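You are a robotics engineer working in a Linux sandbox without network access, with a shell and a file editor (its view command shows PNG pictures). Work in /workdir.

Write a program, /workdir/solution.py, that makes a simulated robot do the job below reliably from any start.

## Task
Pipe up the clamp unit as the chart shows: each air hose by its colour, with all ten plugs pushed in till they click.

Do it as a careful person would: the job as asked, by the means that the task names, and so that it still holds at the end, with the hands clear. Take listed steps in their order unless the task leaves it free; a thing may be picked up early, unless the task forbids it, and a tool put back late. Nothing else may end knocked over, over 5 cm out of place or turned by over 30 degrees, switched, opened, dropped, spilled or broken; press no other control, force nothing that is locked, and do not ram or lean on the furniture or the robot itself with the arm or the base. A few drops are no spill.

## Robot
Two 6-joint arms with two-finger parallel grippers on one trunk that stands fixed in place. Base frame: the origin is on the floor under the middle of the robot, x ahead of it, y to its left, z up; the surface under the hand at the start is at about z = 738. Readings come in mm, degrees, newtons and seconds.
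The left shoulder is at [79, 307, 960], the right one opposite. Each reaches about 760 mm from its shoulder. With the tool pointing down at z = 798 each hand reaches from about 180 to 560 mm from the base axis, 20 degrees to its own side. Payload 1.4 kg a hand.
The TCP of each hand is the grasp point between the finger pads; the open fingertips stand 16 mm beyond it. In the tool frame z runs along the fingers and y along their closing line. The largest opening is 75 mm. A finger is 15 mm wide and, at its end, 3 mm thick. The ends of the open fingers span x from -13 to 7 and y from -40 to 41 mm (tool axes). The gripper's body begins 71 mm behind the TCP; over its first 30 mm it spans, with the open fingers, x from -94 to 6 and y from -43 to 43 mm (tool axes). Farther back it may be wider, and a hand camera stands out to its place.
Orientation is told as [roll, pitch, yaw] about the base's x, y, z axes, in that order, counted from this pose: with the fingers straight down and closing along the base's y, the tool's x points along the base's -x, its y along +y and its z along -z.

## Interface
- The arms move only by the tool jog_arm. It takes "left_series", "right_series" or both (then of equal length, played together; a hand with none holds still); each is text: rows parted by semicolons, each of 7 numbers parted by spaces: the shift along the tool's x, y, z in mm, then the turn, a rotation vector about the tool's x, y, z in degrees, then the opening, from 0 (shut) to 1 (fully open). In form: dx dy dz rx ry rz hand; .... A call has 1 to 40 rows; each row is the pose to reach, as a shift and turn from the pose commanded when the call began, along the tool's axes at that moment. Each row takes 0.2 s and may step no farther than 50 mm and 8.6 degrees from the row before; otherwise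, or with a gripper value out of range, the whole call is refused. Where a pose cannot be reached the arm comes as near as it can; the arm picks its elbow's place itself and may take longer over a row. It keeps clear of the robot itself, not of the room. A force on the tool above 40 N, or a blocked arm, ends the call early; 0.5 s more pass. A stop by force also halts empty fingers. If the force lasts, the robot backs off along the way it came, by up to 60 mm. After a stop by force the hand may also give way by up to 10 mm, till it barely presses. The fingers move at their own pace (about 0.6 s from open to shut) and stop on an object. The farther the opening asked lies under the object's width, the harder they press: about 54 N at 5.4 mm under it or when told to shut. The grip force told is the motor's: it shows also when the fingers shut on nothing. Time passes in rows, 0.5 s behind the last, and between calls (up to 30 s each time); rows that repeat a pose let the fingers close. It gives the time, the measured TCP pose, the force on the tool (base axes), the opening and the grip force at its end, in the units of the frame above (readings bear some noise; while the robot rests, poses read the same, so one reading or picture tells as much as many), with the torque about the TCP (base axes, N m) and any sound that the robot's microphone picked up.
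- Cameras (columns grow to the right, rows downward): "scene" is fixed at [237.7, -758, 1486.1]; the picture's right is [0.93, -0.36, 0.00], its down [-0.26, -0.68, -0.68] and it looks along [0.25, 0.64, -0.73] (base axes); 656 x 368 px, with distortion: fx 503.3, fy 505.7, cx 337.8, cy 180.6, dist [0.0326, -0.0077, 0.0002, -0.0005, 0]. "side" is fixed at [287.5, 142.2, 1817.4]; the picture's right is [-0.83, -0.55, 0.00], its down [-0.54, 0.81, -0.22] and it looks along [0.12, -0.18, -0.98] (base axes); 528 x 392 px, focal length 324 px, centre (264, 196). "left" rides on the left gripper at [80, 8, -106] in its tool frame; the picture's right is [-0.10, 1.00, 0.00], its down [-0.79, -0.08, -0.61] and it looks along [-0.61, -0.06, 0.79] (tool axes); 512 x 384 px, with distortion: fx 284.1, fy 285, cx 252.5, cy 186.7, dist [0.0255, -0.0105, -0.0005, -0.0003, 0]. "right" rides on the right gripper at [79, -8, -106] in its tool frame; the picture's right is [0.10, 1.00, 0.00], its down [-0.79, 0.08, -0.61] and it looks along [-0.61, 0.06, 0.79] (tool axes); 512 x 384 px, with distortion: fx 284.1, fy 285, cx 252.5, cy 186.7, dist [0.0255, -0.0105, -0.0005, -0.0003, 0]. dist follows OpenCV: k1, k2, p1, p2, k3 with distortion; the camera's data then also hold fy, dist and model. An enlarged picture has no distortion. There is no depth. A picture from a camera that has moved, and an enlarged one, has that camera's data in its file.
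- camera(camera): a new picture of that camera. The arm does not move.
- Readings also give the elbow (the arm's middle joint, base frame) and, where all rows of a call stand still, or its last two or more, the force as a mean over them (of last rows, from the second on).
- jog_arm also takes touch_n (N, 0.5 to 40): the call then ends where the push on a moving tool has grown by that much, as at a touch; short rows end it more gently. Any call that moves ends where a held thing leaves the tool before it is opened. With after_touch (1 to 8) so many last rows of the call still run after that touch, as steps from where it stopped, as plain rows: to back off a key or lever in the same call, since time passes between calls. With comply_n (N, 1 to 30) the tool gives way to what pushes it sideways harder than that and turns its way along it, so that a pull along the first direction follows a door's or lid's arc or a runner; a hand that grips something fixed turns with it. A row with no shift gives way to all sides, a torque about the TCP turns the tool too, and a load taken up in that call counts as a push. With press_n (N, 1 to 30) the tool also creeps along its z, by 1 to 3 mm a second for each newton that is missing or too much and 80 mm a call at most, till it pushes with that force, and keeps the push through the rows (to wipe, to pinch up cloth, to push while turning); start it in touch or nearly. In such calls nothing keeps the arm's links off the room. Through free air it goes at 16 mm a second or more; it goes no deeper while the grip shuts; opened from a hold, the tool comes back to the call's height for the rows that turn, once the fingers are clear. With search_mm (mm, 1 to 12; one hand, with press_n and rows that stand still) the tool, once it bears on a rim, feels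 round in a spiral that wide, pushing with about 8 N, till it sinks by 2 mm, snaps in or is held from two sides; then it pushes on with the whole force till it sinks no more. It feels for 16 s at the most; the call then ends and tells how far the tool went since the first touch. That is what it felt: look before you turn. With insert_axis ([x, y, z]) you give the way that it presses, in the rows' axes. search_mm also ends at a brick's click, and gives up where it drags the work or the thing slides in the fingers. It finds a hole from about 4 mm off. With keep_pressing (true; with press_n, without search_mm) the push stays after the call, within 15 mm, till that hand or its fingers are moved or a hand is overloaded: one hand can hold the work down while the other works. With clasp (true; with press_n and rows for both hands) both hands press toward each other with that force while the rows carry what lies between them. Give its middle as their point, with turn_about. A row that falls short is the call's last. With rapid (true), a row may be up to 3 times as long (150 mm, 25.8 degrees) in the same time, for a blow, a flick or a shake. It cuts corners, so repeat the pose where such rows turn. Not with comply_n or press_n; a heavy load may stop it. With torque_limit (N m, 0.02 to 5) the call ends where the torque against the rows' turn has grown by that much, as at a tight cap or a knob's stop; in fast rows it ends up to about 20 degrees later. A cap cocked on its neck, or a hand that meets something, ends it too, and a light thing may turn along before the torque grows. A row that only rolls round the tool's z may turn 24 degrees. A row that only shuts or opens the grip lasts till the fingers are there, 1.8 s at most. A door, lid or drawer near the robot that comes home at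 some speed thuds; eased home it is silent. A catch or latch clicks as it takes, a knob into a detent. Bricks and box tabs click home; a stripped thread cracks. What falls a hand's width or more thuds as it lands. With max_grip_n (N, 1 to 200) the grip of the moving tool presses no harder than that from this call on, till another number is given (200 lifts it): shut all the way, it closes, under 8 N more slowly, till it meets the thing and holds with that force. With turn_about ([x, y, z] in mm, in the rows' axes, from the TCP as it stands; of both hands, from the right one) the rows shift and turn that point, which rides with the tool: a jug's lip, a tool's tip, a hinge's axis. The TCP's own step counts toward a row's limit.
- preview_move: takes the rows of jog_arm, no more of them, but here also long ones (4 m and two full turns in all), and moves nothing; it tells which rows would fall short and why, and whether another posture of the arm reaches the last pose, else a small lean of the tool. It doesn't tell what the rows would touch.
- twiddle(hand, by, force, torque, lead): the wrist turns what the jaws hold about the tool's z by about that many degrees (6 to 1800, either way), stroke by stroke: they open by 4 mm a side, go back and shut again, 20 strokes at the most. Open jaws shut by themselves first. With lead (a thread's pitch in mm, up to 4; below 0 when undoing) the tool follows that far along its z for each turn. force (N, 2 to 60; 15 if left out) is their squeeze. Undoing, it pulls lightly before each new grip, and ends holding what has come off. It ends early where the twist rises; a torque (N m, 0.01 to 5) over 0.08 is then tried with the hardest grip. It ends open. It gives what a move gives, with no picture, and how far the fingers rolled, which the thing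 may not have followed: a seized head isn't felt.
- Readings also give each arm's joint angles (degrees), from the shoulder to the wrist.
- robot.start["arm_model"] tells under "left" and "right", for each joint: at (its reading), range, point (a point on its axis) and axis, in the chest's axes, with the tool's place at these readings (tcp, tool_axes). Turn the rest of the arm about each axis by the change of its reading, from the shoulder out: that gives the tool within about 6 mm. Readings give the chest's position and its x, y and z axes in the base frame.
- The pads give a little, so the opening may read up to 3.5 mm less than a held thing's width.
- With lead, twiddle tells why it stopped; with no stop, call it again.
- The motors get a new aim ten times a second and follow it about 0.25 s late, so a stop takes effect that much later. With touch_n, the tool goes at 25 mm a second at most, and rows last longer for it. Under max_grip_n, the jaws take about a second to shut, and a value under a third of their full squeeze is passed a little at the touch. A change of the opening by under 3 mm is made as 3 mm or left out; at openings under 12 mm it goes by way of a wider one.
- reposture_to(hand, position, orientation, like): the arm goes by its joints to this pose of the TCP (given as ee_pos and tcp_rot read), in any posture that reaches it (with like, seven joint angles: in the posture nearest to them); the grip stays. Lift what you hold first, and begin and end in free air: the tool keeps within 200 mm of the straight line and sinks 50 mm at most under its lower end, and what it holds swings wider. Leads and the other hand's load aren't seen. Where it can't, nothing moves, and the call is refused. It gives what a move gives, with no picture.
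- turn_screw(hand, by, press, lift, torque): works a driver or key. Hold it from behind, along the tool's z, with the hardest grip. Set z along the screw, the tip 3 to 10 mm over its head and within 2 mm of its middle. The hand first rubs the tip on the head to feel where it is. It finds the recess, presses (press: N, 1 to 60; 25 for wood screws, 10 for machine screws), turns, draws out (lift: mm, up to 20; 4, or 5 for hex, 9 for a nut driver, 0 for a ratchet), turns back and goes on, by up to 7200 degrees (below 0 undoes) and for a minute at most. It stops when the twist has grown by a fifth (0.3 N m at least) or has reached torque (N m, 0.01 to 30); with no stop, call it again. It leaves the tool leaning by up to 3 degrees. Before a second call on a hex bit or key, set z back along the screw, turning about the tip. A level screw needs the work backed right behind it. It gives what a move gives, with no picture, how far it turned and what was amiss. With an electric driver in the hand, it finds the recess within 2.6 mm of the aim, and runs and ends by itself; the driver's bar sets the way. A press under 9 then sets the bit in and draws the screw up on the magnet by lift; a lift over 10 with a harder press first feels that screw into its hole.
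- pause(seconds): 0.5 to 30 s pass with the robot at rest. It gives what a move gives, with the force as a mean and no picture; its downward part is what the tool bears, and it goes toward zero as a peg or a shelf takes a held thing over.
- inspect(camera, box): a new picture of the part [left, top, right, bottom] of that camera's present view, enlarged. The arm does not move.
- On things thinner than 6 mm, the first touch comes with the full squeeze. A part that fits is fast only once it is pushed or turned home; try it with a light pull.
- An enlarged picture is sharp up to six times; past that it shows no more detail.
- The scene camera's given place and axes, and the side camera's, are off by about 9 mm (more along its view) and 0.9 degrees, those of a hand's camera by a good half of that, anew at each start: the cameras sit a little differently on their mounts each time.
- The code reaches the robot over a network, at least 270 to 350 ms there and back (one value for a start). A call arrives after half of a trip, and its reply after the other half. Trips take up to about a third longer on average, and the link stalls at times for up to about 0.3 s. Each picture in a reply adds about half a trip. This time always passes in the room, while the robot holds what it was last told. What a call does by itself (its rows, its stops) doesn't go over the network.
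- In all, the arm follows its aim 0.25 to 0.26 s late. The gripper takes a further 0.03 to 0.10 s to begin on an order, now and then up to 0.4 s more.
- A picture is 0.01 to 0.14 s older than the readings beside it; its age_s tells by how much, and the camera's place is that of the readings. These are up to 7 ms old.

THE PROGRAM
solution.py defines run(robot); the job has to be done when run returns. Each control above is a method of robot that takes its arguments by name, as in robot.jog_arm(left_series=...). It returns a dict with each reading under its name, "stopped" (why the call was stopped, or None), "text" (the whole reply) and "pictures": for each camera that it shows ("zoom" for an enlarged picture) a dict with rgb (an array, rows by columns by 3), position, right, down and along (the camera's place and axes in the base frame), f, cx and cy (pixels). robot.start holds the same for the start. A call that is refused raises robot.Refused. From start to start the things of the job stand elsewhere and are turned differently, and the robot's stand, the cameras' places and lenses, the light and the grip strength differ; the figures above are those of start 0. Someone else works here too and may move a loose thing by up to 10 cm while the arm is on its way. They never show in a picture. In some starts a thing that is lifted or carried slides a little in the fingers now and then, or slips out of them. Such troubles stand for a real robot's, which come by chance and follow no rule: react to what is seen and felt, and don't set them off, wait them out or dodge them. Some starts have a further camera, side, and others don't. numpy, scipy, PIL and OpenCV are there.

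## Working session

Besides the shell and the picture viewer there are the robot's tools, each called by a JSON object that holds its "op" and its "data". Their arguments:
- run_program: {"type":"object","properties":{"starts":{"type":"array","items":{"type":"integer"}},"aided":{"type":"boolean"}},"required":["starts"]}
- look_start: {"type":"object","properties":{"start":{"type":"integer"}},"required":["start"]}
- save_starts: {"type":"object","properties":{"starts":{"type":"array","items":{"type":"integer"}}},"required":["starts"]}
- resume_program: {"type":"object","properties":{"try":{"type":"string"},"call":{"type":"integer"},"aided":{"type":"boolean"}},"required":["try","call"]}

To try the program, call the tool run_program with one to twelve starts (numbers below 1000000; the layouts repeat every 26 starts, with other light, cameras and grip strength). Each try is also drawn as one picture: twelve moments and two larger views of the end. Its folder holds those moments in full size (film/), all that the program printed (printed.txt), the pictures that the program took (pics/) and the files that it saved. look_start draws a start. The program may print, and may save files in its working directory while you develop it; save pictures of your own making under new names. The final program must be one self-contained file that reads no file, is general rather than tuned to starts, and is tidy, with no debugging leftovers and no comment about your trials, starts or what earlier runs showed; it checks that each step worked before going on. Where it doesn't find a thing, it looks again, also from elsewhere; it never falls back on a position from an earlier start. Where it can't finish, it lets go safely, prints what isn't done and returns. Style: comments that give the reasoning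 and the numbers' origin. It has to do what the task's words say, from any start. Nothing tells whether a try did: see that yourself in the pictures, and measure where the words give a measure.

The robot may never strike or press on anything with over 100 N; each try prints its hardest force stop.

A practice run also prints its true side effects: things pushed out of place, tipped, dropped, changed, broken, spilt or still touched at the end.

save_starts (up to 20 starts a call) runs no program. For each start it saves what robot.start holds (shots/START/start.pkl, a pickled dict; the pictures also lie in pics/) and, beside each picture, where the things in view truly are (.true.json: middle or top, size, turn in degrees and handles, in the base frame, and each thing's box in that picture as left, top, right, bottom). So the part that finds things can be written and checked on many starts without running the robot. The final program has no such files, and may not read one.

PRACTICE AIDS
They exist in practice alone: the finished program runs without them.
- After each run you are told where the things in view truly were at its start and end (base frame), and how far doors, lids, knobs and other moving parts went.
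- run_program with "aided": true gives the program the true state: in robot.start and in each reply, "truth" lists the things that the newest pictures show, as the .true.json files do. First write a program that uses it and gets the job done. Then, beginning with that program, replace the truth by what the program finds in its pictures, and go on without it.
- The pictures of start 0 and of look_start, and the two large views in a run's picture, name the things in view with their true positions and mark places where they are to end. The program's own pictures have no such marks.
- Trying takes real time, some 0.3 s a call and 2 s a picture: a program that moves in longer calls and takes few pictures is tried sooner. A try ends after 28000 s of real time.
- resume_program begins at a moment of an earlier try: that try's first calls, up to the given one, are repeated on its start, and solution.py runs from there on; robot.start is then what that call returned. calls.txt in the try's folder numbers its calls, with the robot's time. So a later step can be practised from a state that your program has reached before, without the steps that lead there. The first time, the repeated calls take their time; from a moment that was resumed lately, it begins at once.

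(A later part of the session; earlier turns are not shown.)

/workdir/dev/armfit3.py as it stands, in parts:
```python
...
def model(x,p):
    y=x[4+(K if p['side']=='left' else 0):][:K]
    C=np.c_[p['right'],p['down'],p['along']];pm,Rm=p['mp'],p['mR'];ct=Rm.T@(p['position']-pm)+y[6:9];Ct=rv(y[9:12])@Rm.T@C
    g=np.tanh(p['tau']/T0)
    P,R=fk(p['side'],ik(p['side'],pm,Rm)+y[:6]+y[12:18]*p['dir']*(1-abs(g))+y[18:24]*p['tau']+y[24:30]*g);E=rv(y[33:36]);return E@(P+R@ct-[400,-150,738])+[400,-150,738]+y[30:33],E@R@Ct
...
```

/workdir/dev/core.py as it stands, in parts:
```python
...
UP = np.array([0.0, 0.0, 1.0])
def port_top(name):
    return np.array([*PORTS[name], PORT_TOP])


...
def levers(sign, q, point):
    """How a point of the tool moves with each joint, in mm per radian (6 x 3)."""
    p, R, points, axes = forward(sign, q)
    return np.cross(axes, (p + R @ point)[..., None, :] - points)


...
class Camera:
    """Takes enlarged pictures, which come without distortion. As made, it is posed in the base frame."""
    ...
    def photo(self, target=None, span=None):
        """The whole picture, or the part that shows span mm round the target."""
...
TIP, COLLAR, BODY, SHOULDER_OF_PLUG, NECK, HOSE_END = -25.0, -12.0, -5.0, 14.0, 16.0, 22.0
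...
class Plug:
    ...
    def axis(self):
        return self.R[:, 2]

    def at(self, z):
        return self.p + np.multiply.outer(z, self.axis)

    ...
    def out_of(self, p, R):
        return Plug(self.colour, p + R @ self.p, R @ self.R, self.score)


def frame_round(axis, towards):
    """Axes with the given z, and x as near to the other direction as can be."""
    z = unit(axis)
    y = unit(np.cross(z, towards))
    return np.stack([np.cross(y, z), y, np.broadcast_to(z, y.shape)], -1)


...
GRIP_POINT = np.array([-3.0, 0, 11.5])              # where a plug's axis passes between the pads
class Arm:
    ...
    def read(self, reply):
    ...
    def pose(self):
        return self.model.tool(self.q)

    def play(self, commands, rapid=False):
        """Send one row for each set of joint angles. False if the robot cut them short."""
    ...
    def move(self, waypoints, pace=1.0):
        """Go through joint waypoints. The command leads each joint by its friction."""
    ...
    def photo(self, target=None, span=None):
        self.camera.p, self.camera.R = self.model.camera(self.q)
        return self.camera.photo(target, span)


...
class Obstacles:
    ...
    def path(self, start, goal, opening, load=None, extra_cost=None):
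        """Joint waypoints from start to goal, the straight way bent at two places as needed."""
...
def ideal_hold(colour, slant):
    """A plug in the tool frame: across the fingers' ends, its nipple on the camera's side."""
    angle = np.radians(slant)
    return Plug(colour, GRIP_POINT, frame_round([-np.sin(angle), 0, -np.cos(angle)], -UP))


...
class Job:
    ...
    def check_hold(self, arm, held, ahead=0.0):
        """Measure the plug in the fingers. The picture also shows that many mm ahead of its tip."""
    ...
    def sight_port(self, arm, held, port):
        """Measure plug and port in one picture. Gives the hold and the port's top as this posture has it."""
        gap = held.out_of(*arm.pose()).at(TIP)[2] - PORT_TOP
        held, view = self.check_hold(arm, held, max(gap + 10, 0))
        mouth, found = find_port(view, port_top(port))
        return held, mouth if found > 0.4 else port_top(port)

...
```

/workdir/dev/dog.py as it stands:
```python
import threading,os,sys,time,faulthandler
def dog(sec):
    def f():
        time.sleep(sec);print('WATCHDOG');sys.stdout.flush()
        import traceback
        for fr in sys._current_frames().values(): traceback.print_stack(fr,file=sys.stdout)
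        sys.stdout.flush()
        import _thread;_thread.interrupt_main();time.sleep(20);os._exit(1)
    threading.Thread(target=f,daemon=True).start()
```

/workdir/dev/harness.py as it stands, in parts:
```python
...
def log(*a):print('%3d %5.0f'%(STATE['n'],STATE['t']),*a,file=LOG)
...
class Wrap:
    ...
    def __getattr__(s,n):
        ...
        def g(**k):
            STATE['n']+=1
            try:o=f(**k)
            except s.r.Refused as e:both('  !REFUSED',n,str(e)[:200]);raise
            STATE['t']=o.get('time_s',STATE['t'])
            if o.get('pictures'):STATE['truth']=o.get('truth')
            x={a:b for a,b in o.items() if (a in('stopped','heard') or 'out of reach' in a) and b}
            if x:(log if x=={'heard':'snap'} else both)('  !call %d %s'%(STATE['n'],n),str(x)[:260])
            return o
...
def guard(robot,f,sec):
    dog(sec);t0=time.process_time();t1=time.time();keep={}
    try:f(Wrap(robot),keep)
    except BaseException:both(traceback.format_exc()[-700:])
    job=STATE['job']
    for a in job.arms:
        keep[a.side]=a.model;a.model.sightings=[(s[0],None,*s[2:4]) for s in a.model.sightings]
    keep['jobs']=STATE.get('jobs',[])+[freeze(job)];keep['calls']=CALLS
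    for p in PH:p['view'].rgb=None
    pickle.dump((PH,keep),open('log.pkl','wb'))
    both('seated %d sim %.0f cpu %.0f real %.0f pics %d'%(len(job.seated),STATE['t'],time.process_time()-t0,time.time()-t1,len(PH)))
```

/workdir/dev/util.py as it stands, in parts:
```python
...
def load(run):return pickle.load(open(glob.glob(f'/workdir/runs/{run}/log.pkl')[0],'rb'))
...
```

```bash
cd /workdir; head -150 runs/019_start0/trace.txt | cut -c1-190
```

```text
  3     4    move go<park<prepare 1 l [-12. -26. 112.  65.  90.  -0.] [-80. 346. 303.] err [-2.3  0.2  6.4]
  4     6    move go<park<prepare 1 r [-11. -27. 112.  65.  91.   0.] [ -79. -345.  302.] err [-1.4  1.2  4.7]
  9    12    move go<search_unit<calibrate 1 r [14. -5. 88. 82. 89. -4.] [-107. -116.  325.] err [ 0.7  2.  -1. ]
 11    16    move go<calibrate<prepare 1 r [ 7. 63. 53. 78. 50. 33.] [ 51.  22. 112.] err [ 1.2 -2.4 -1.2]
 13    20    move go<calibrate<prepare 1 r [ 53.  42.  62.  81. 118.  94.] [-73. 176. 180.] err [-2.9  2.8 -1.8]
 15    23    move go<calibrate<prepare 1 r [ 22.   1. 138.  12. 100.  78.] [-43.  -5. 130.] err [ 0.7 -2.5  1.7]
 17    28    move go<calibrate<prepare 1 r [-47.  25. 133.  42.  33. 106.] [ -58. -226.  133.] err [-1.7 -3.  -0.8]
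 20    40    move go<calibrate<prepare 3 r [ 66.  59.  73.  72. 138. -90.] [-62. 170. 101.] err [-3.   2.4  2.3]
 22    43    move go<calibrate<prepare 1 r [  42.   13.  112.   59.  123. -112.] [-31. -24. 200.] err [-0.6 -4.3  7.3]
 24    46    move go<calibrate<prepare 1 r [  20.  -25.  147.   27.   99. -105.] [ -67. -119.  195.] err [ 0.9 -0.3  6.6]
 26    49    move go<calibrate<prepare 1 r [  56.   21.  157.  -28.  131. -108.] [-81.   8.  94.] err [-4.6 -0.5 -4.7]
 28    56    move go<park<prepare 1 r [-12. -26. 112.  65.  90.  -1.] [-123. -204.  312.] err [-0.6 -1.6  3.9]
 29    61    move go<search_unit<calibrate 1 l [  66.   12.   81.   67.  116. -104.] [-99.  99. 334.] err [-3.5  0.3 -1.7]
 31    65    move go<calibrate<prepare 1 l [  47.   59.   34.   63.   66. -108.] [ 51.  13. 183.] err [7.3 5.2 4.1]
 33    67    move go<calibrate<prepare 1 l [  45.   37.   90.   16.   60. -103.] [ 15.  36. 142.] err [-1.2  1.9 -6.6]
 35    70    move go<calibrate<prepare 1 l [  66.   28.  138.  -32.  119. -103.] [-74. 128.  95.] err [-0.   1.2 -2. ]
 37    77    move go<calibrate<prepare 1 l [26. 38. 71. 58. 63. 23.] [  2. 185. 193.] err [2.2 1.9 4.6]
 39    80    move go<calibrate<prepare 1 l [ 50.  11. 111.  25.  99.  38.] [-90. 138. 177.] err [-1.8 -2.6  3.3]
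 41    84    move go<calibrate<prepare 1 l [ 22.  38. 113.  -5.  38.  94.] [ -9. 146. 124.] err [-4.7  3.2 -5.4]
 43    88    move go<calibrate<prepare 1 l [ 67.  36.  75.  47. 116. 112.] [-102.  -17.  177.] err [-4.4 -5.9  0. ]
 45    90    move go<calibrate<prepare 1 l [39. 74. 16. 78. 73. 79.] [ 27.  39. 136.] err [ 5.1  4.9 -1.9]
 47    96    move go<park<prepare 1 l [-12. -27. 112.  65.  90.   1.] [-158.  490.  304.] err [-2.7 -2.1  3.9]
 65    96  survey black ['p[ 157.7 -183.4    9.1] tilt 90 az -88 s0.84', 'p[148.  137.3   9.5] tilt 90 az 91 s0.74']
 65    96  survey red ['p[ 211.4 -313.     9.3] tilt 90 az -90 s0.79', 'p[212.9   9.    8.5] tilt 90 az 90 s0.74']
 65    96  survey blue ['p[187.7 -88.    9. ] tilt 90 az -85 s0.82', 'p[161.  232.5   8.8] tilt 90 az 95 s0.78']
 65    96  survey yellow ['p[254.8 -98.5   8.4] tilt 90 az -85 s0.86', 'p[229.1 222.    8.4] tilt 90 az 95 s0.84']
 65    96  survey green ['p[ 302.4 -113.6    7.8] tilt 90 az -84 s0.83', 'p[270.6 205.9   8.7] tilt 90 az 96 s0.79']
 66    96  choose cost 15 slant 58 [ 10.  74.  50.  61. 122. -78.]
 66    96 ## black hose to P, right arm
 67   119    move go<take<step 1 r [ 11.  69.  50.  68. 121. -76.] [ 147. -167.   60.] err [-5.5  2.1  1.7]
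 68   119    look #41 p[ 160.7 -180.9    7.5] tilt 90 az -88 s0.89 in tool [-12.9  -9.2  41.7]
 69   124    settle err [4.5 2.1 6.7] [-0.0, -0.58, -0.74, 0.13, -0.47, 0.24]
 70   124    look #42 p[ 160.  -184.5    7.4] tilt 90 az -88 s0.90 in tool [1.7 6.3 8.2]
 71   128    settle err [1.  2.6 0.4] [0.24, 0.15, -0.49, 0.23, -0.14, 0.02]
 72   128    look #43 p[ 159.8 -184.6    7.7] tilt 90 az -88 s0.84 in tool [2.3 1.2 1.3]
 73   133    settle err [-0.2  0.1 -0.2] [0.05, -0.19, 0.49, -0.35, 0.12, -0.28]
 74   133    look #44 p[ 159.8 -184.6    7.5] tilt 90 az -88 s0.83 in tool [ 0.  -0.3  0.1]
 76   135    hold #45 [-0.1 -0.7  0.3] slant 57.9 y 0.4 s0.68 w16.8
 77   138    move take<step<work 1 r [  9.  70.  50.  65. 123. -79.] [ 154. -182.   53.] err [ -4.3  -1.1 -10.7]
 78   138    hold #46 [-0.1 -0.7  0.3] slant 57.9 y 0.5 s0.67 w16.8
 79   147    move go<carry<step 1 r [ 33.  40.  70.  75. 132.  62.] [ 29.  13. 179.] err [-3.4 -1.7 -8. ]
 80   150    move go<carry<step 1 r [ 41.  27. 118.  24. 145.  71.] [-14.   5.  92.] err [-4.6 -2.6 -6.8]
 82   150    hold #48 [ 0.  -0.6  0.2] slant 58.1 y 0.7 s0.64 w16.8
 83   156    settle err [-2.9 -3.7 -5.8] [-0.31, 0.46, 0.52, -0.13, -0.65, -0.19]
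 84   156    hold #49 [-0.1 -0.6  0.3] slant 58.1 y 0.6 s0.63 w16.8
 84   156    port [ 2.3 -0.4 -0.5] f0.54 TIP [-2.7 -4.7  0.6] lean [0.8 0.8] F [-0.2 -1.3 -1.1]
 85   161    settle err [-1.  -1.5 -1.8] [-0.03, 0.27, 0.09, 0.1, 0.09, -0.08]
 86   161    hold #50 [-0.1 -0.6  0.4] slant 58.0 y 0.6 s0.62 w16.8
 86   161    port [ 2.1 -0.6 -0.5] f0.64 TIP [ 0.4 -2.   4.1] lean [-0.1  0.6] F [-0.3  1.2 -1.6]
 87   166    settle err [ 0.7 -0.2  1.4] [0.07, -0.0, -0.14, 0.16, 0.49, 0.22]
 88   166    hold #51 [-0.  -0.5  0.2] slant 58.1 y 0.6 s0.61 w16.8
 88   166    port [ 1.6 -0.2 -0.6] f0.65 TIP [ 1.2 -0.1  7.6] lean [-0.3 -0.1] F [-0.5 -0.4 -1.6]
 89   171    settle err [3.4 1.8 9.9] [0.03, -1.26, -0.42, 0.74, 0.65, 0.23]
 90   171    hold #52 [-0.1 -0.6  0.3] slant 58.0 y 0.5 s0.61 w16.8
 90   171    port [ 2.2 -1.1 -0.7] f0.59 TIP [1.7 4.8 0.2] lean [-0.9 -1. ] F [-0.5 -1.4  2.1]
 91   176    settle err [ 1.2 -0.1  1.6] [-0.02, 0.04, -0.38, 0.41, 0.38, 0.07]
 92   176    hold #53 [-0.1 -0.5  0.3] slant 58.0 y 0.6 s0.63 w16.8
 92   176    port [ 1.8 -0.1 -0.6] f0.62 TIP [ 1.7 -0.5  7.5] lean [-0.4  0.1] F [0.  1.4 0. ]
 93   181    settle err [-0.4 -1.5 -0.4] [-0.1, -0.14, 0.46, -0.52, 0.05, -0.35]
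 94   181    hold #54 [-0.1 -0.6  0.3] slant 58.1 y 0.6 s0.64 w16.8
 94   181    port [ 1.9 -0.4 -0.7] f0.67 TIP [ 0.4 -1.4  5.7] lean [0.  0.1] F [-0.7  0.7 -1. ]
 95   186    settle err [-0.5  0.9 -1.4] [0.06, 0.25, -0.25, 0.28, -0.3, 0.02]
 96   186    hold #55 [-0.2 -0.6  0.4] slant 58.0 y 0.6 s0.63 w16.8
 96   186    port [ 1.4  0.  -0.6] f0.65 TIP [-0.5 -0.1  4.4] lean [0.3 0.2] F [-0.5  1.1 -0.7]
 97   192    settle err [-0.1  0.   9. ] [0.2, -1.36, -0.22, 1.59, 0.57, -0.07]
 98   192    hold #56 [-0.1 -0.6  0.4] slant 58.0 y 0.5 s0.61 w16.8
 98   192    port [ 2.3 -0.5 -1. ] f0.57 TIP [-0.8  0.4 -0.6] lean [-0.5  0.1] F [-1.4 -2.8  4.8]
 99   197    settle err [-0.9 -0.9  0.1] [0.03, -0.17, 0.33, -0.1, 0.12, 0.15]
100   197    hold #57 [-0.1 -0.6  0.3] slant 58.2 y 0.6 s0.63 w16.8
100   197    port [ 2.2 -0.5 -0.8] f0.64 TIP [-1.7 -1.3  5.9] lean [0. 0.] F [ 0.1 -1.6 -1.2]
101   202    settle err [0.6 1.7 1.9] [0.06, -0.17, -0.44, 0.67, -0.17, 0.46]
102   202    hold #58 [-0.1 -0.6  0.3] slant 58.1 y 0.6 s0.62 w16.8
102   202    port [ 1.7 -0.4 -0.6] f0.68 TIP [-1.6  1.8  7.7] lean [ 0.1 -0.3] F [ 0.4  0.1 -0.4]
103   207    settle err [-0.4  0.6 -2.7] [0.08, 0.44, 0.03, -0.36, -0.11, 0.06]
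104   207    hold #59 [-0.1 -0.6  0.4] slant 58.1 y 0.6 s0.63 w16.8
104   207    port [ 1.4 -0.  -0.5] f0.65 TIP [-1.8 -0.2  3.1] lean [0.2 0. ] F [ 0.6  0.5 -2. ]
105   212    settle err [ 0.2 -0.4  7.5] [-0.06, -1.29, -0.11, 1.16, 0.03, -0.51]
106   212    hold #60 [-0.2 -0.6  0.4] slant 58.1 y 0.5 s0.61 w16.8
106   212    port [ 2.1 -0.5 -0.6] f0.53 TIP [-1.7  0.2 -2.4] lean [-0.1  0.2] F [-1.  -0.6  3. ]
107   217    settle err [-0.4 -1.  -0.3] [-0.06, -0.15, 0.41, -0.5, -0.02, -0.38]
108   217    hold #61 [-0.1 -0.6  0.3] slant 58.1 y 0.6 s0.62 w16.8
108   217    port [ 2.3 -0.7 -0.8] f0.67 TIP [ 1.3 -0.9  5.9] lean [0.1 0.2] F [-0.5 -1.9 -0.9]
109   222    settle err [ 3.1  2.5 10. ] [0.16, -1.2, -0.6, 1.03, 0.65, 0.1]
110   222    hold #62 [-0.2 -0.5  0.4] slant 58.0 y 0.5 s0.64 w16.8
110   222    port [ 2.5 -0.8 -0.7] f0.61 TIP [3.  4.4 0.1] lean [-0.9 -0.8] F [-1.  -0.8  3. ]
111   228    settle err [ 1.2 -0.8  1. ] [-0.05, 0.13, -0.29, 0.29, 0.5, 0.13]
112   228    hold #63 [-0.1 -0.6  0.3] slant 58.2 y 0.6 s0.63 w16.8
112   228    port [ 1.6  0.1 -0.7] f0.66 TIP [-0.7 -1.1  7.1] lean [-0.2  0.2] F [-0.8  1.9 -1. ]
113   233    settle err [-0.5 -1.3 -0.3] [-0.11, -0.17, 0.35, -0.24, -0.08, -0.08]
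114   233    hold #64 [-0.1 -0.6  0.3] slant 58.1 y 0.6 s0.63 w16.8
114   233    port [ 2.2 -0.7 -0.6] f0.59 TIP [-3.2 -0.6  5.7] lean [-0.1 -0. ] F [-0.6 -0.5 -0.5]
115   238    settle err [2.7 3.  9.9] [0.23, -1.3, -0.39, 0.69, 0.58, 0.0]
116   238    hold #65 [-0.1 -0.6  0.4] slant 58.2 y 0.6 s0.63 w16.8
116   238    port [ 2.1 -0.7 -0.7] f0.59 TIP [-2.2  4.5  0.1] lean [-0.6 -0.8] F [-0.5 -2.2  2.9]
117   243    settle err [-0.   1.6  1. ] [0.25, 0.04, -0.32, 0.45, 0.21, 0.29]
118   243    hold #66 [-0.2 -0.6  0.4] slant 58.0 y 0.6 s0.64 w16.8
118   243    port [ 1.9 -0.5 -0.6] f0.65 TIP [2.4 1.1 6.9] lean [-0.3 -0.1] F [ 0.   2.3 -0.7]
119   248    settle err [-0.6 -0.1 -1.4] [0.01, 0.19, -0.02, 0.09, -0.13, 0.13]
120   248    hold #67 [-0.1 -0.6  0.4] slant 58.2 y 0.6 s0.64 w16.8
120   248    port [ 2.3 -0.6 -0.8] f0.64 TIP [ 1.9 -0.4  4.7] lean [0.3 0.1] F [-0.7 -0.3 -1.4]
121   253    settle err [ 1.9  2.6 10. ] [0.15, -1.58, -0.15, 0.75, 0.2, 0.09]
122   253    hold #68 [-0.2 -0.6  0.4] slant 58.1 y 0.5 s0.64 w16.8
122   253    port [ 2.  -0.8 -0.8] f0.61 TIP [3.6 3.9 0.2] lean [-0.5 -1.1] F [-0.4 -2.1  3.5]
122   253 ## the black plug did not find port P
124   258    move let_go<step<work 1 r [ 46.  26. 118.  29. 147.  80.] [-30.  27.  99.] err [-0.7  1.   1. ]
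151   282    move go<survey<step 1 r [-15.   5. 113.  34.  77.  94.] [  62. -173.  233.] err [ 1.4 -6.3  3.3]
153   287    move go<park<survey 1 r [-13. -26. 112.  65.  89.  -0.] [-123. -204.  312.] err [-1.  -1.2  4.5]
154   290    move go<survey<step 1 l [ 3. 40. 72. 51. 53. 71.] [110. 303. 216.] err [-1.8 -0.9 -0.8]
156   294    move go<park<survey 1 l [-11. -26. 112.  65.  90.   2.] [-155.  488.  305.] err [ 0.5 -4.4  4.3]
157   299    move go<survey<step 1 r [ 47.  49.  61.  71. 135. -78.] [ 59.  95. 210.] err [-3.6  0.3  0.1]
159   305    move go<park<survey 1 r [-12. -27. 112.  65.  90.  -1.] [-123. -205.  314.] err [-1.1 -2.5  5.9]
160   308    move go<survey<step 1 l [  5.  39.  49.  82.  78. -59.] [ 76. 422. 250.] err [0.4 0.7 1.6]
163   313    move go<park<survey 1 l [-13. -26. 112.  65.  90.  -1.] [-157.  494.  305.] err [-1.9  2.4  5. ]
164   316    move go<survey<step 1 r [ -4.  11. 103.  49. 111. -46.] [  10. -261.  228.] err [-0.7 -1.  -1.5]
168   321    move go<survey<step 1 r [ 48.  21. 104.  53. 118. -12.] [-83.  34. 160.] err [ 0.1  0.4 -3. ]
172   321  survey black ['p[181.1 151.    7.5] tilt 90 az 102 s0.78', 'p[ 31.7 -30.9  15.2] tilt 69 az 170 s0.47']
173   321  choose cost 29 slant 62 [11. 56. 75. 57. 81. 19.]
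173   321 ## black hose to P, right arm
174   330    move go<take<step 1 r [ 9. 51. 72. 63. 82. 18.] [ 36. -42.  70.] err [ 4.6 -5.8  3.5]
175   330    look #108 p[ 18.  -25.8  18.8] tilt 78 az 170 s0.57 in tool [17.8  8.5 42.9]
175   330 ## the black plug cannot be taken as it lies
177   335    move let_go<step<work 1 r [ 9. 48. 67. 72. 81. 17.] [ 40. -47. 117.] err [ 1.1 -1.1  1.3]
207   362    move go<survey<step 1 r [ 0. 39. 51. 79. 95. 21.] [  97. -141.  249.] err [ 3.6 -3.9  4.9]
209   365    move go<park<survey 1 r [-13. -27. 112.  65.  90.  -0.] [-125. -205.  315.] err [-3.2 -2.4  7. ]
210   368    move go<survey<step 1 l [ 3. 40. 70. 52. 53. 71.] [113. 307. 220.] err [0.3 3.  2.8]
212   372    move go<park<survey 1 l [-12. -26. 111.  65.  90.   0.] [-156.  492.  307.] err [-0.7 -0.2  6.7]
213   377    move go<survey<step 1 r [ 47.  49.  60.  72. 135. -78.] [ 59.  97. 210.] err [-3.4  2.3  0.2]
216   384    move go<park<survey 1 r [-13. -26. 112.  65.  90.  -1.] [-122. -206.  313.] err [-0.2 -3.8  4.7]
217   388    move go<survey<step 1 l [  5.  40.  48.  82.  78. -58.] [ 77. 421. 251.] err [ 1.2 -0.6  3.1]
219   392    move go<park<survey 1 l [-12. -26. 112.  65.  90.  -0.] [-158.  491.  303.] err [-2.3 -0.9  3.1]
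220   395    move go<survey<step 1 r [-50.  30.  78.  69.  58.  37.] [  -7. -376.  231.] err [-3.7 -5.   1. ]
222   399    move go<survey<step 1 r [  7. -34. 142.  43.  76.  96.] [-123.  -44.  236.] err [-0.3 -2.2  6. ]
225   399  survey black ['p[179.8 147.7   7.7] tilt 90 az 102 s0.78', 'p[ 24.3 -28.3  15.2] tilt 74 az 171 s0.57']
226   399  choose cost 44 slant 58 [ 9. 63. 64. 68. 75. 14.]
226   399 ## black hose to P, right arm
227   407    move go<take<step 1 r [ 8. 59. 62. 74. 75. 13.] [ 29. -40.  67.] err [ 0.2 -1.9  0.8]
228   407    look #148 p[ 15.4 -22.9  18.6] tilt 81 az 171 s0.52 in tool [ 5.3  7.  41. ]
228   407 ## the black plug cannot be taken as it lies
230   412    move let_go<step<work 1 r [ 7. 58. 53. 84. 76. 11.] [ 38. -49. 110.] err [ 0.2 -1.5 -3.2]
260   412  survey black ['p[179.8 147.6   7.8] tilt 90 az 102 s0.78', 'p[ 303.1 -130.     8.4] tilt 92 az 96 s0.46']
261   412  choose cost 22 slant 62 [ -6.  74.  49.  44. 117. -94.]
261   412 ## red hose to 2, right arm
262   445    move go<take<step 3 r [ -5.  66.  55.  46. 117. -92.] [ 202. -301.   66.] err [ 2.8 -0.2  7.4]
263   445    look #180 p[ 210.7 -314.2    6.5] tilt 90 az -91 s0.88 in tool [-12.3   7.2  47.3]
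263   445 ## the red plug cannot be taken as it lies
265   449    move let_go<step<work 1 r [ -3.  61.  56.  51. 117. -91.] [ 196. -284.  104.] err [ 1.9  0.1 -3.5]
268   449  survey red ['p[ 211.8 -312.7    8.6] tilt 90 az -90 s0.81', 'p[212.5   8.2   9.4] tilt 90 az 90 s0.72']
269   449  choose cost 25 slant 62 [ -6.  82.  31.  59. 117. -94.]
269   449 ## red hose to 2, right arm
270   456    move go<take<step 1 r [ -5.  75.  36.  60. 117. -93.] [ 207. -301.   59.] err [ 3.6 -1.3  0.8]
```

```bash
cd /workdir; python3 - <<'E'
import re
s=open('dev/harness.py').read()
s=s.replace("""            STATE['n']+=1
""","""            if time.time()>STATE['end']:raise KeyboardInterrupt('time is up')
            STATE['n']+=1
""")
s=s.replace("dog(sec);t0=","dog(sec+150);STATE['end']=time.time()+sec;t0=")
s=s.replace("            if o.get('pictures')","            STATE['last']=o\n            if o.get('pictures')")
s+='''
def revive(robot,run,call):
    ph,K=pickle.load(open('/workdir/runs/%s/log.pkl'%run,'rb'))
    STATE['n']=call;job=core.Job(robot)
    d=[j for j in K['jobs'] if j['n']<=call+1][-1]
    job.__dict__.update({k:v for k,v in d.items() if k not in('sounds','n','armstate')})
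    for a in job.arms:
        a.model=K[a.side]
        if a.width<20:a.opening=0
    job.workers=[a for a,x in zip(job.arms,d['armstate']) if x[2]]
    for name in('scene','side'):
        v=[p['view'] for p in ph if p['side']==name and 'pose_watchers' not in p['tag']]
        if v:c=core.Camera(robot,name);c.p,c.R=v[-1].p,v[-1].R;job.watchers.append(c)
    return job
'''
open('dev/harness.py','w').write(s)
E
cat > solution.py <<'E'
import sys;sys.path.insert(0,'/workdir/dev')
import harness,core
from core import *
def f(r,keep):
    job=harness.revive(r,'019_start0',87);arm=job.arms[1]
    held=job.check_hold(arm,ideal_hold('black',58))[0]
    def show():
        h,m=job.sight_port(arm,held,'P');p,R=arm.pose();B=frame_round(UP,R[:,2]);w=h.out_of(p,R)
        print('TIP',(w.at(TIP)-m)@B,'lean',np.degrees(w.axis@B)[:2],'q',arm.q,'F',arm.force)
    show()
    for n,s in((10,6),(10,10),(28,4)):
        ax=-arm.pose()[1][2]
        o=r.jog_arm(right_series='0 0 0 0 0 0 0;0 0 0 0 0 0 0',press_n=n,search_mm=s,insert_axis=ax.tolist())
        print([l for l in o['text'].split('\n') if not l.startswith(('left','chest','right'))]);arm.read(o);show()
def run(robot):harness.guard(robot,f,200)
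E
```

```text
(no output)
```

{"op": "resume_program", "data": {"try": "019_start0", "call": 87}}

```text
start 0: the program ran to its end; ended at 193 s after 10 calls; force stops 0; side effects: ah black hose b is still touched; picture: runs/022_start0/film.png
truly, at the start (base frame, mm): black air hose middle [561.0, -183.0, 742.0]; black hose plug middle [564.0, -17.0, 746.0], turned -11.0 degrees; black hose plug middle [557.0, -349.0, 746.0], turned -14.0 degrees; blue air hose middle [587.0, -89.0, 742.0]; blue hose plug middle [581.0, 77.0, 746.0], turned -7.0 degrees; blue hose plug middle [592.0, -255.0, 746.0], turned -8.0 degrees; red air hose middle [614.0, -315.0, 742.0]; red hose plug middle [622.0, -149.0, 746.0], turned -13.0 degrees; red hose plug middle [604.0, -481.0, 746.0], turned -14.0 degrees; yellow air hose middle [654.0, -103.0, 742.0]; yellow hose plug middle [649.0, 63.0, 746.0], turned -4.0 degrees; yellow hose plug middle [658.0, -269.0, 746.0], turned -7.0 degrees; green air hose middle [697.0, -121.0, 742.0]; green hose plug middle [689.0, 45.0, 746.0], turned -7.0 degrees; green hose plug middle [705.0, -287.0, 746.0], turned -11.0 degrees; bronze element middle [523.0, 357.0, 759.0], turned -93.0 degrees
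truly, at the end (base frame, mm): black air hose middle [483.0, -104.0, 841.0]; black hose plug middle [580.0, -29.0, 755.0], turned -64.0 degrees; black hose plug middle [419.0, -161.0, 784.0], turned 146.0 degrees; blue air hose middle [591.0, -89.0, 742.0]; blue hose plug middle [581.0, 76.0, 746.0], turned 6.0 degrees; blue hose plug middle [592.0, -255.0, 746.0], turned 0.0 degrees; red air hose middle [614.0, -315.0, 742.0]; red hose plug middle [622.0, -149.0, 746.0], turned -13.0 degrees; red hose plug middle [604.0, -481.0, 746.0], turned -14.0 degrees; yellow air hose middle [654.0, -103.0, 742.0]; yellow hose plug middle [649.0, 63.0, 746.0], turned -4.0 degrees; yellow hose plug middle [658.0, -269.0, 746.0], turned -7.0 degrees; green air hose middle [697.0, -121.0, 742.0]; green hose plug middle [689.0, 45.0, 746.0], turned -7.0 degrees; green hose plug middle [705.0, -287.0, 746.0], turned -11.0 degrees; bronze element middle [523.0, 357.0, 759.0], turned -93.0 degrees
TIP [ 1.3 -0.1  7.6] lean [-0.4 -0. ] q [ 40.8  30.3 119.7  17.3 146.3  71.4] F [ 0.  -0.6  0.8]
  !call 96 jog_arm {'stopped': 'stopped in row 2 (right hand): it sank and bears again, or is held from two sides; the commanded pose is now the measured one'}
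['time_s: 192.1', 'the right tool went since the first touch: [3.9, -8.0, -13.1]', 'stopped in row 2 (right hand): it sank and bears again, or is held from two sides; the commanded pose is now the measured one']
view = self.check_hold(arm, held, max(gap + 10, 0))
                 ~~~~~~~~~~~~~~~^^^^^^^^^^^^^^^^^^^^^^^^^^^^^
  File "/workdir/dev/harness.py", line 37, in <lambda>
    setattr(obj,name,lambda *a,**k:g(f,*a,**k))
                                   ~^^^^^^^^^^
  File "/workdir/dev/harness.py", line 56, in _
    o=f(job,arm,*a);h=o[0];log('   hold #%d'%(len(PH)-1),h.p-GRIP_POINT,'slant %.1f y %.1f s%.2f w%.1f'%(np.degrees(np.arctan2(-h.axis[0],-h.axis[2])),np.degrees(h.axis[1]),h.score,arm.width));return o
  File "/workdir/dev/core.py", line 1351, in check_hold
    raise Trouble("the %s plug is not seen in the fingers" % held.colour)
core.Trouble: the black plug is not seen in the fingers

seated 0 sim 192 cpu 1 real 41 pics 3
```

```bash
cd /workdir; ls runs/022_start0/pics | tail; cat runs/022_start0/calls.txt | tail -12 | cut -c1-200; cat mont.py; python3 -c "
import cv2,glob,numpy as np
f=sorted(glob.glob('runs/022_start0/pics/*zoom.png'))[-2:]
cv2.imwrite('v/a.png',np.hstack([cv2.resize(cv2.imread(x),(480,360),interpolation=cv2.INTER_AREA) for x in f]));print(cv2.imread(f[0]).shape)"
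```

```text
115_scene.json
115_scene.png
116_side.json
116_side.png
117_zoom.json
117_zoom.png
118_zoom.json
118_zoom.png
121_zoom.json
121_zoom.png
86 161.2 s inspect
87 165.9 s jog_arm
88 166.3 s camera
89 167.6 s reposture_to
90 167.9 s camera
91 169.2 s reposture_to
92 169.5 s camera
93 170.1 s camera
94 170.6 s inspect
95 171.5 s inspect
96 192.1 s jog_arm
97 192.4 s inspect
import sys,cv2,numpy as np
def mont(files,out,cols,scale=1.0,labels=None):
    ims=[cv2.imread(f) if isinstance(f,str) else f for f in files]
    ims=[cv2.resize(i,None,fx=scale,fy=scale,interpolation=cv2.INTER_CUBIC if scale>1 else cv2.INTER_AREA) for i in ims]
    h=max(i.shape[0] for i in ims);w=max(i.shape[1] for i in ims)
    rows=(len(ims)+cols-1)//cols
    M=np.zeros((rows*h,cols*w,3),np.uint8)
    for k,i in enumerate(ims):
        r,c=divmod(k,cols);M[r*h:r*h+i.shape[0],c*w:c*w+i.shape[1]]=i
        t=labels[k] if labels else (files[k][-28:] if isinstance(files[k],str) else str(k))
        cv2.putText(M,str(t),(c*w+3,r*h+12),0,0.4,(0,255,255),1)
    cv2.imwrite(out,M)
if __name__=='__main__':
    mont(sys.argv[4:],sys.argv[1],int(sys.argv[2]),float(sys.argv[3]))
(384, 512, 3)
```

View /workdir/v/a.png

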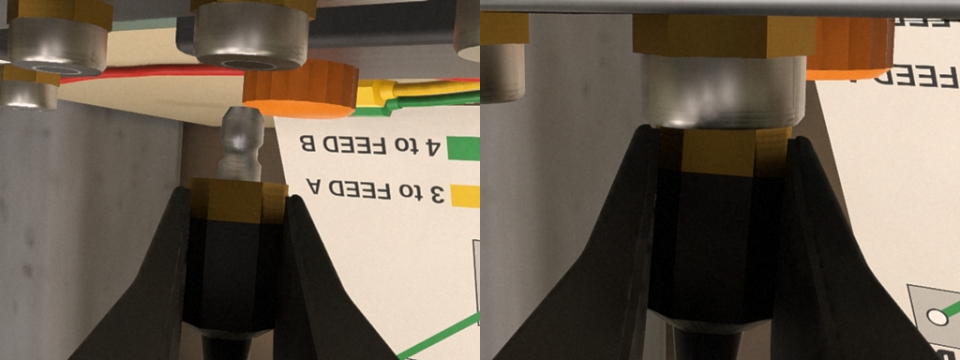

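```bash
cd /workdir; cat > solution.py <<'E'
import sys;sys.path.insert(0,'/workdir/dev')
import harness,core
from core import *
def f(r,keep):
    job=harness.revive(r,'019_start0',87);arm=job.arms[1]
    held=job.check_hold(arm,ideal_hold('black',58))[0]
    def show():
        p,R=arm.pose();B=frame_round(UP,R[:,2]);w=held.out_of(p,R);arm.photo(w.at(-14),50);job.watchers[0].photo(w.at(-10),70)
        print('TIP',(w.at(TIP)-port_top('P'))@B,'lean',np.degrees(w.axis@B)[:2],'q',arm.q,'F',arm.force@arm.model.axes@B,arm.heard,arm.width)
    show()
    for n,s in((8,6),(16,1),(24,1),(30,1)):
        ax=-arm.pose()[1][2]
        o=r.jog_arm(right_series='0 0 0 0 0 0 0;0 0 0 0 0 0 0',press_n=n,search_mm=s,insert_axis=ax.tolist())
        print([l for l in o['text'].split('\n') if not l.startswith(('left','chest','right'))]);arm.read(o);show()
def run(robot):harness.guard(robot,f,200)
E
```

```text
(no output)
```

{"op": "resume_program", "data": {"try": "019_start0", "call": 87}}

```text
start 0: the program ran to its end; ended at 248 s after 21 calls; force stops 0; side effects: ah black hose b is still touched; picture: runs/023_start0/film.png
truly, at the start (base frame, mm): black air hose middle [561.0, -183.0, 742.0]; black hose plug middle [564.0, -17.0, 746.0], turned -11.0 degrees; black hose plug middle [557.0, -349.0, 746.0], turned -14.0 degrees; blue air hose middle [587.0, -89.0, 742.0]; blue hose plug middle [581.0, 77.0, 746.0], turned -7.0 degrees; blue hose plug middle [592.0, -255.0, 746.0], turned -8.0 degrees; red air hose middle [614.0, -315.0, 742.0]; red hose plug middle [622.0, -149.0, 746.0], turned -13.0 degrees; red hose plug middle [604.0, -481.0, 746.0], turned -14.0 degrees; yellow air hose middle [654.0, -103.0, 742.0]; yellow hose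 plug middle [649.0, 63.0, 746.0], turned -4.0 degrees; yellow hose plug middle [658.0, -269.0, 746.0], turned -7.0 degrees; green air hose middle [697.0, -121.0, 742.0]; green hose plug middle [689.0, 45.0, 746.0], turned -7.0 degrees; green hose plug middle [705.0, -287.0, 746.0], turned -11.0 degrees; bronze element middle [523.0, 357.0, 759.0], turned -93.0 degrees
truly, at the end (base frame, mm): black air hose middle [478.0, -103.0, 837.0]; black hose plug middle [580.0, -29.0, 755.0], turned -64.0 degrees; black hose plug middle [422.0, -162.0, 783.0], turned 140.0 degrees; blue air hose middle [591.0, -89.0, 742.0]; blue hose plug middle [581.0, 76.0, 746.0], turned 6.0 degrees; blue hose plug middle [592.0, -255.0, 746.0], turned 0.0 degrees; red air hose middle [614.0, -315.0, 742.0]; red hose plug middle [622.0, -149.0, 746.0], turned -13.0 degrees; red hose plug middle [604.0, -481.0, 746.0], turned -14.0 degrees; yellow air hose middle [654.0, -103.0, 742.0]; yellow hose plug middle [649.0, 63.0, 746.0], turned -4.0 degrees; yellow hose plug middle [658.0, -269.0, 746.0], turned -7.0 degrees; green air hose middle [697.0, -121.0, 742.0]; green hose plug middle [689.0, 45.0, 746.0], turned -7.0 degrees; green hose plug middle [705.0, -287.0, 746.0], turned -11.0 degrees; bronze element middle [523.0, 357.0, 759.0], turned -93.0 degrees
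TIP [ 3.3 -0.6  6.8] lean [-0.4 -0.1] q [ 40.8  30.3 119.7  17.3 146.3  71.4] F [ 0.3 -0.9 -0.1]  16.8
  !call 97 jog_arm {'stopped': 'stopped in row 2 (right hand): it sank and bears again, or is held from two sides; the commanded pose is now the measured one'}
['time_s: 191.6', 'the right tool went since the first touch: [4.2, -7.8, -13.1]', 'stopped in row 2 (right hand): it sank and bears again, or is held from two sides; the commanded pose is now the measured one']
TIP [ 16.    0.9 -12.4] lean [-6.4 -3.7] q [ 41.1  35.  123.4   4.5 151.8  71.8] F [-0.5 -0.3  2.2]  16.8
['time_s: 210.7', 'the right tool went since the first touch: [0.1, -0.4, -2.1]']
TIP [ 16.7   2.8 -14.3] lean [-12.6  -6.6] q [ 43.6  40.  119.1  12.5 159.4  85.5] F [15.  -2.9 10. ]  16.8
['time_s: 229.0', 'the right tool went since the first touch: [0.5, 0.5, -0.8]']
TIP [ 18.1   4.3 -14.9] lean [-12.9  -9.3] q [ 43.2  38.7 123.7   2.  158.8  81. ] F [ 2.2  1.1 11.9]  16.8
['time_s: 247.1', 'the right tool went since the first touch: [0.4, 0.5, -0.1]']
TIP [ 18.4   4.5 -14.9] lean [-13.  -11.2] q [ 43.1  38.4 124.8   0.2 158.7  82.2] F [ 4.5 -0.7  8.8]  16.8
seated 0 sim 247 cpu 1 real 128 pics 11
```

```bash
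cd /workdir; python3 -c "
import cv2,glob,numpy as np
f=sorted(glob.glob('runs/023_start0/pics/*zoom.png'))[-10:]
g=lambda L:np.hstack([cv2.resize(cv2.imread(x),(280,210),interpolation=cv2.INTER_AREA) for x in L])
cv2.imwrite('v/a.png',np.vstack([g(f[0:6:2]+f[8:9]),g(f[1:6:2]+f[9:])]))"
```

```text
(no output)
```

View /workdir/v/a.png

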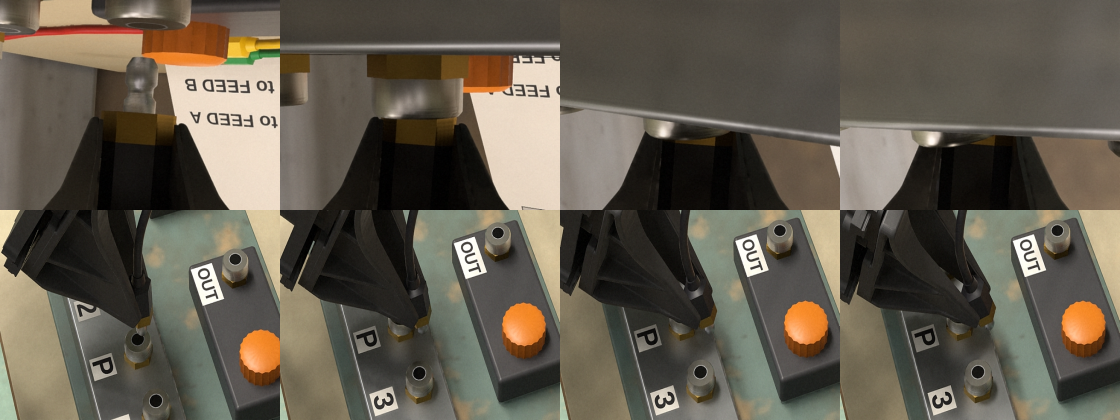

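```bash
cd /workdir
cat > solution.py <<'E'
import sys;sys.path.insert(0,'/workdir/dev')
import harness,core
from core import *
np.set_printoptions(precision=2)
L=np.array([[-0.3, -1.65, -1.1, -0.95, -0.8, -0.7], [0.3, 1.25, 0.8, 0.95, 1.0, 0.7]])
mid=L.mean(0);half=(L[1]-L[0])/2
def f(r,keep):
    job=core.Job(r);arm=job.arms[1];rng=np.random.default_rng(1);D=[]
    for q0 in (np.array([10,15,105,40,130,70.]),np.array([0,50,50,60,120,-70.])):
        arm.move([q0],.7)
        way=-np.sign(levers(1,q0,GRIP_POINT)[:,2]+1e-3)
        for run,n in((.8,1),(.8,3),(1.5,2),(1.5,5)):
          for sel in([1,1,1,1,1,1],[0,0,0,1,1,0]):
            E=[];sel=np.array(sel)
            for k in range(6):
                q=np.where(sel,q0+rng.uniform(-.3,.3,6),arm.q);w=way*sel
                a=q-w*run+mid-w*half;b=q-w*run+mid+w*half;c=q+mid+w*half
                arm.play([(arm.command+a)/2,a,a,b,*np.linspace(b,c,n+1)[1:],c,c,c]);E.append(arm.q-q)
            print(run,n,sel.sum(),'mean',np.mean(E,0)*way,'sd',np.std(E,0,ddof=1))
def run(robot):harness.guard(robot,f,600)
E
```

```text
(no output)
```

{"op": "run_program", "data": {"starts": [17]}}

```text
start 17: the program ran to its end; ended at 283 s after 100 calls; force stops 0; side effects: none; picture: runs/024_start17/film.png
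truly, at the start (base frame, mm): black air hose middle [638.0, -160.0, 749.0]; black hose plug middle [664.0, 4.0, 752.0], turned -18.0 degrees; black hose plug middle [610.0, -324.0, 752.0], turned -23.0 degrees; blue air hose middle [676.0, -74.0, 749.0]; blue hose plug middle [704.0, 90.0, 752.0], turned 39.0 degrees; blue hose plug middle [648.0, -237.0, 752.0], turned 6.0 degrees; red air hose middle [689.0, -129.0, 750.0]; red hose plug middle [684.0, 37.0, 752.0], turned -86.0 degrees; red hose plug middle [680.0, -294.0, 752.0], turned 6.0 degrees; yellow air hose middle [731.0, 5.0, 749.0]; yellow hose plug middle [732.0, 171.0, 752.0], turned -4.0 degrees; yellow hose plug middle [729.0, -161.0, 752.0], turned -6.0 degrees; green air hose middle [783.0, -144.0, 749.0]; green hose plug middle [815.0, 19.0, 752.0], turned -20.0 degrees; green hose plug middle [752.0, -307.0, 752.0], turned -24.0 degrees
truly, at the end (base frame, mm): black air hose middle [638.0, -160.0, 749.0]; black hose plug middle [664.0, 4.0, 752.0], turned -18.0 degrees; black hose plug middle [610.0, -324.0, 752.0], turned -23.0 degrees; blue air hose middle [676.0, -74.0, 749.0]; blue hose plug middle [704.0, 90.0, 752.0], turned 39.0 degrees; blue hose plug middle [648.0, -237.0, 752.0], turned 6.0 degrees; red air hose middle [689.0, -129.0, 750.0]; red hose plug middle [684.0, 37.0, 752.0], turned -86.0 degrees; red hose plug middle [680.0, -294.0, 752.0], turned 6.0 degrees; yellow air hose middle [731.0, 5.0, 749.0]; yellow hose plug middle [732.0, 171.0, 752.0], turned -4.0 degrees; yellow hose plug middle [729.0, -161.0, 752.0], turned -6.0 degrees; green air hose middle [783.0, -144.0, 749.0]; green hose plug middle [815.0, 19.0, 752.0], turned -20.0 degrees; green hose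 plug middle [752.0, -307.0, 752.0], turned -24.0 degrees; hose chart middle [927.0, -150.0, 877.0], turned -100.0 degrees
0.8 1 6 mean [-0.03  0.16  0.22 -0.11  0.12  0.14] sd [0.19 0.12 0.23 0.2  0.19 0.13]
0.8 1 2 mean [-0.02 -0.02  0.02 -0.1   0.03  0.01] sd [0.06 0.06 0.09 0.16 0.21 0.04]
0.8 3 6 mean [-0.04  0.13  0.22 -0.17  0.06  0.03] sd [0.08 0.13 0.21 0.12 0.1  0.14]
0.8 3 2 mean [-0.03 -0.01 -0.   -0.18 -0.01 -0.01] sd [0.04 0.04 0.06 0.23 0.13 0.09]
1.5 2 6 mean [-0.02  0.29  0.08  0.07  0.01 -0.04] sd [0.08 0.1  0.27 0.11 0.17 0.05]
1.5 2 2 mean [-0.03 -0.01 -0.01 -0.1  -0.05 -0.01] sd [0.05 0.06 0.06 0.19 0.11 0.02]
1.5 5 6 mean [-0.01  0.05  0.23 -0.25  0.15  0.12] sd [0.06 0.08 0.06 0.09 0.08 0.11]
1.5 5 2 mean [-0.03  0.   -0.01 -0.14 -0.05 -0.03] sd [0.03 0.08 0.1  0.22 0.06 0.09]
0.8 1 6 mean [-0.1  -0.04  0.45 -0.13  0.04 -0.11] sd [0.1  0.17 0.48 0.26 0.19 0.12]
0.8 1 2 mean [-0.05  0.   -0.04 -0.11 -0.22 -0.01] sd [0.05 0.1  0.16 0.23 0.12 0.08]
0.8 3 6 mean [-0.11 -0.05  0.33  0.11 -0.03 -0.06] sd [0.07 0.19 0.46 0.3  0.13 0.13]
0.8 3 2 mean [-0.04 -0.02  0.02 -0.08 -0.03 -0.02] sd [0.02 0.13 0.24 0.44 0.12 0.09]
1.5 2 6 mean [ 0.1  -0.18  0.22  0.04  0.08 -0.15] sd [0.09 0.29 0.29 0.42 0.12 0.14]
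1.5 2 2 mean [-0.03 -0.01 -0.02 -0.05 -0.06 -0.01] sd [0.04 0.14 0.26 0.56 0.11 0.12]
1.5 5 6 mean [-0.03 -0.14  0.17  0.11  0.07 -0.07] sd [0.07 0.18 0.32 0.15 0.14 0.11]
1.5 5 2 mean [-0.02 -0.   -0.03 -0.04  0.08  0.01] sd [0.04 0.14 0.29 0.25 0.11 0.03]
seated 0 sim 282 cpu 0 real 140 pics 0
```

```bash
cd /workdir; python3 - <<'E'
s=open('solution.py').read()
s=s.replace("E.append(arm.q-q)","E.append(arm.q-q);o=harness.STATE['last'];D.append((run,n,sel,q,arm.q.copy(),np.delete(o['right_joint angles'],2),o['right_ee_pos'],o['right_tcp_rot'],way));keep['D']=D")
s=s.replace("            print(run","            0 and print(run")
open('solution.py','w').write(s)
E
```

```text
(no output)
```

{"op": "run_program", "data": {"starts": [17]}}

```text
start 17: the program ran to its end; ended at 283 s after 100 calls; force stops 0; side effects: none; picture: runs/025_start17/film.png
truly, at the start (base frame, mm): black air hose middle [638.0, -160.0, 749.0]; black hose plug middle [664.0, 4.0, 752.0], turned -18.0 degrees; black hose plug middle [610.0, -324.0, 752.0], turned -23.0 degrees; blue air hose middle [676.0, -74.0, 749.0]; blue hose plug middle [704.0, 90.0, 752.0], turned 39.0 degrees; blue hose plug middle [648.0, -237.0, 752.0], turned 6.0 degrees; red air hose middle [689.0, -129.0, 750.0]; red hose plug middle [684.0, 37.0, 752.0], turned -86.0 degrees; red hose plug middle [680.0, -294.0, 752.0], turned 6.0 degrees; yellow air hose middle [731.0, 5.0, 749.0]; yellow hose plug middle [732.0, 171.0, 752.0], turned -4.0 degrees; yellow hose plug middle [729.0, -161.0, 752.0], turned -6.0 degrees; green air hose middle [783.0, -144.0, 749.0]; green hose plug middle [815.0, 19.0, 752.0], turned -20.0 degrees; green hose plug middle [752.0, -307.0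, 752.0], turned -24.0 degrees
truly, at the end (base frame, mm): black air hose middle [638.0, -160.0, 749.0]; black hose plug middle [664.0, 4.0, 752.0], turned -18.0 degrees; black hose plug middle [610.0, -324.0, 752.0], turned -23.0 degrees; blue air hose middle [676.0, -74.0, 749.0]; blue hose plug middle [704.0, 90.0, 752.0], turned 39.0 degrees; blue hose plug middle [648.0, -237.0, 752.0], turned 6.0 degrees; red air hose middle [689.0, -129.0, 750.0]; red hose plug middle [684.0, 37.0, 752.0], turned -86.0 degrees; red hose plug middle [680.0, -294.0, 752.0], turned 6.0 degrees; yellow air hose middle [731.0, 5.0, 749.0]; yellow hose plug middle [732.0, 171.0, 752.0], turned -4.0 degrees; yellow hose plug middle [729.0, -161.0, 752.0], turned -6.0 degrees; green air hose middle [783.0, -144.0, 749.0]; green hose plug middle [815.0, 19.0, 752.0], turned -20.0 degrees; green hose plug middle [752.0, -307.0, 752.0], turned -24.0 degrees; hose chart middle [927.0, -150.0, 877.0], turned -100.0 degrees
seated 0 sim 282 cpu 0 real 155 pics 0
```

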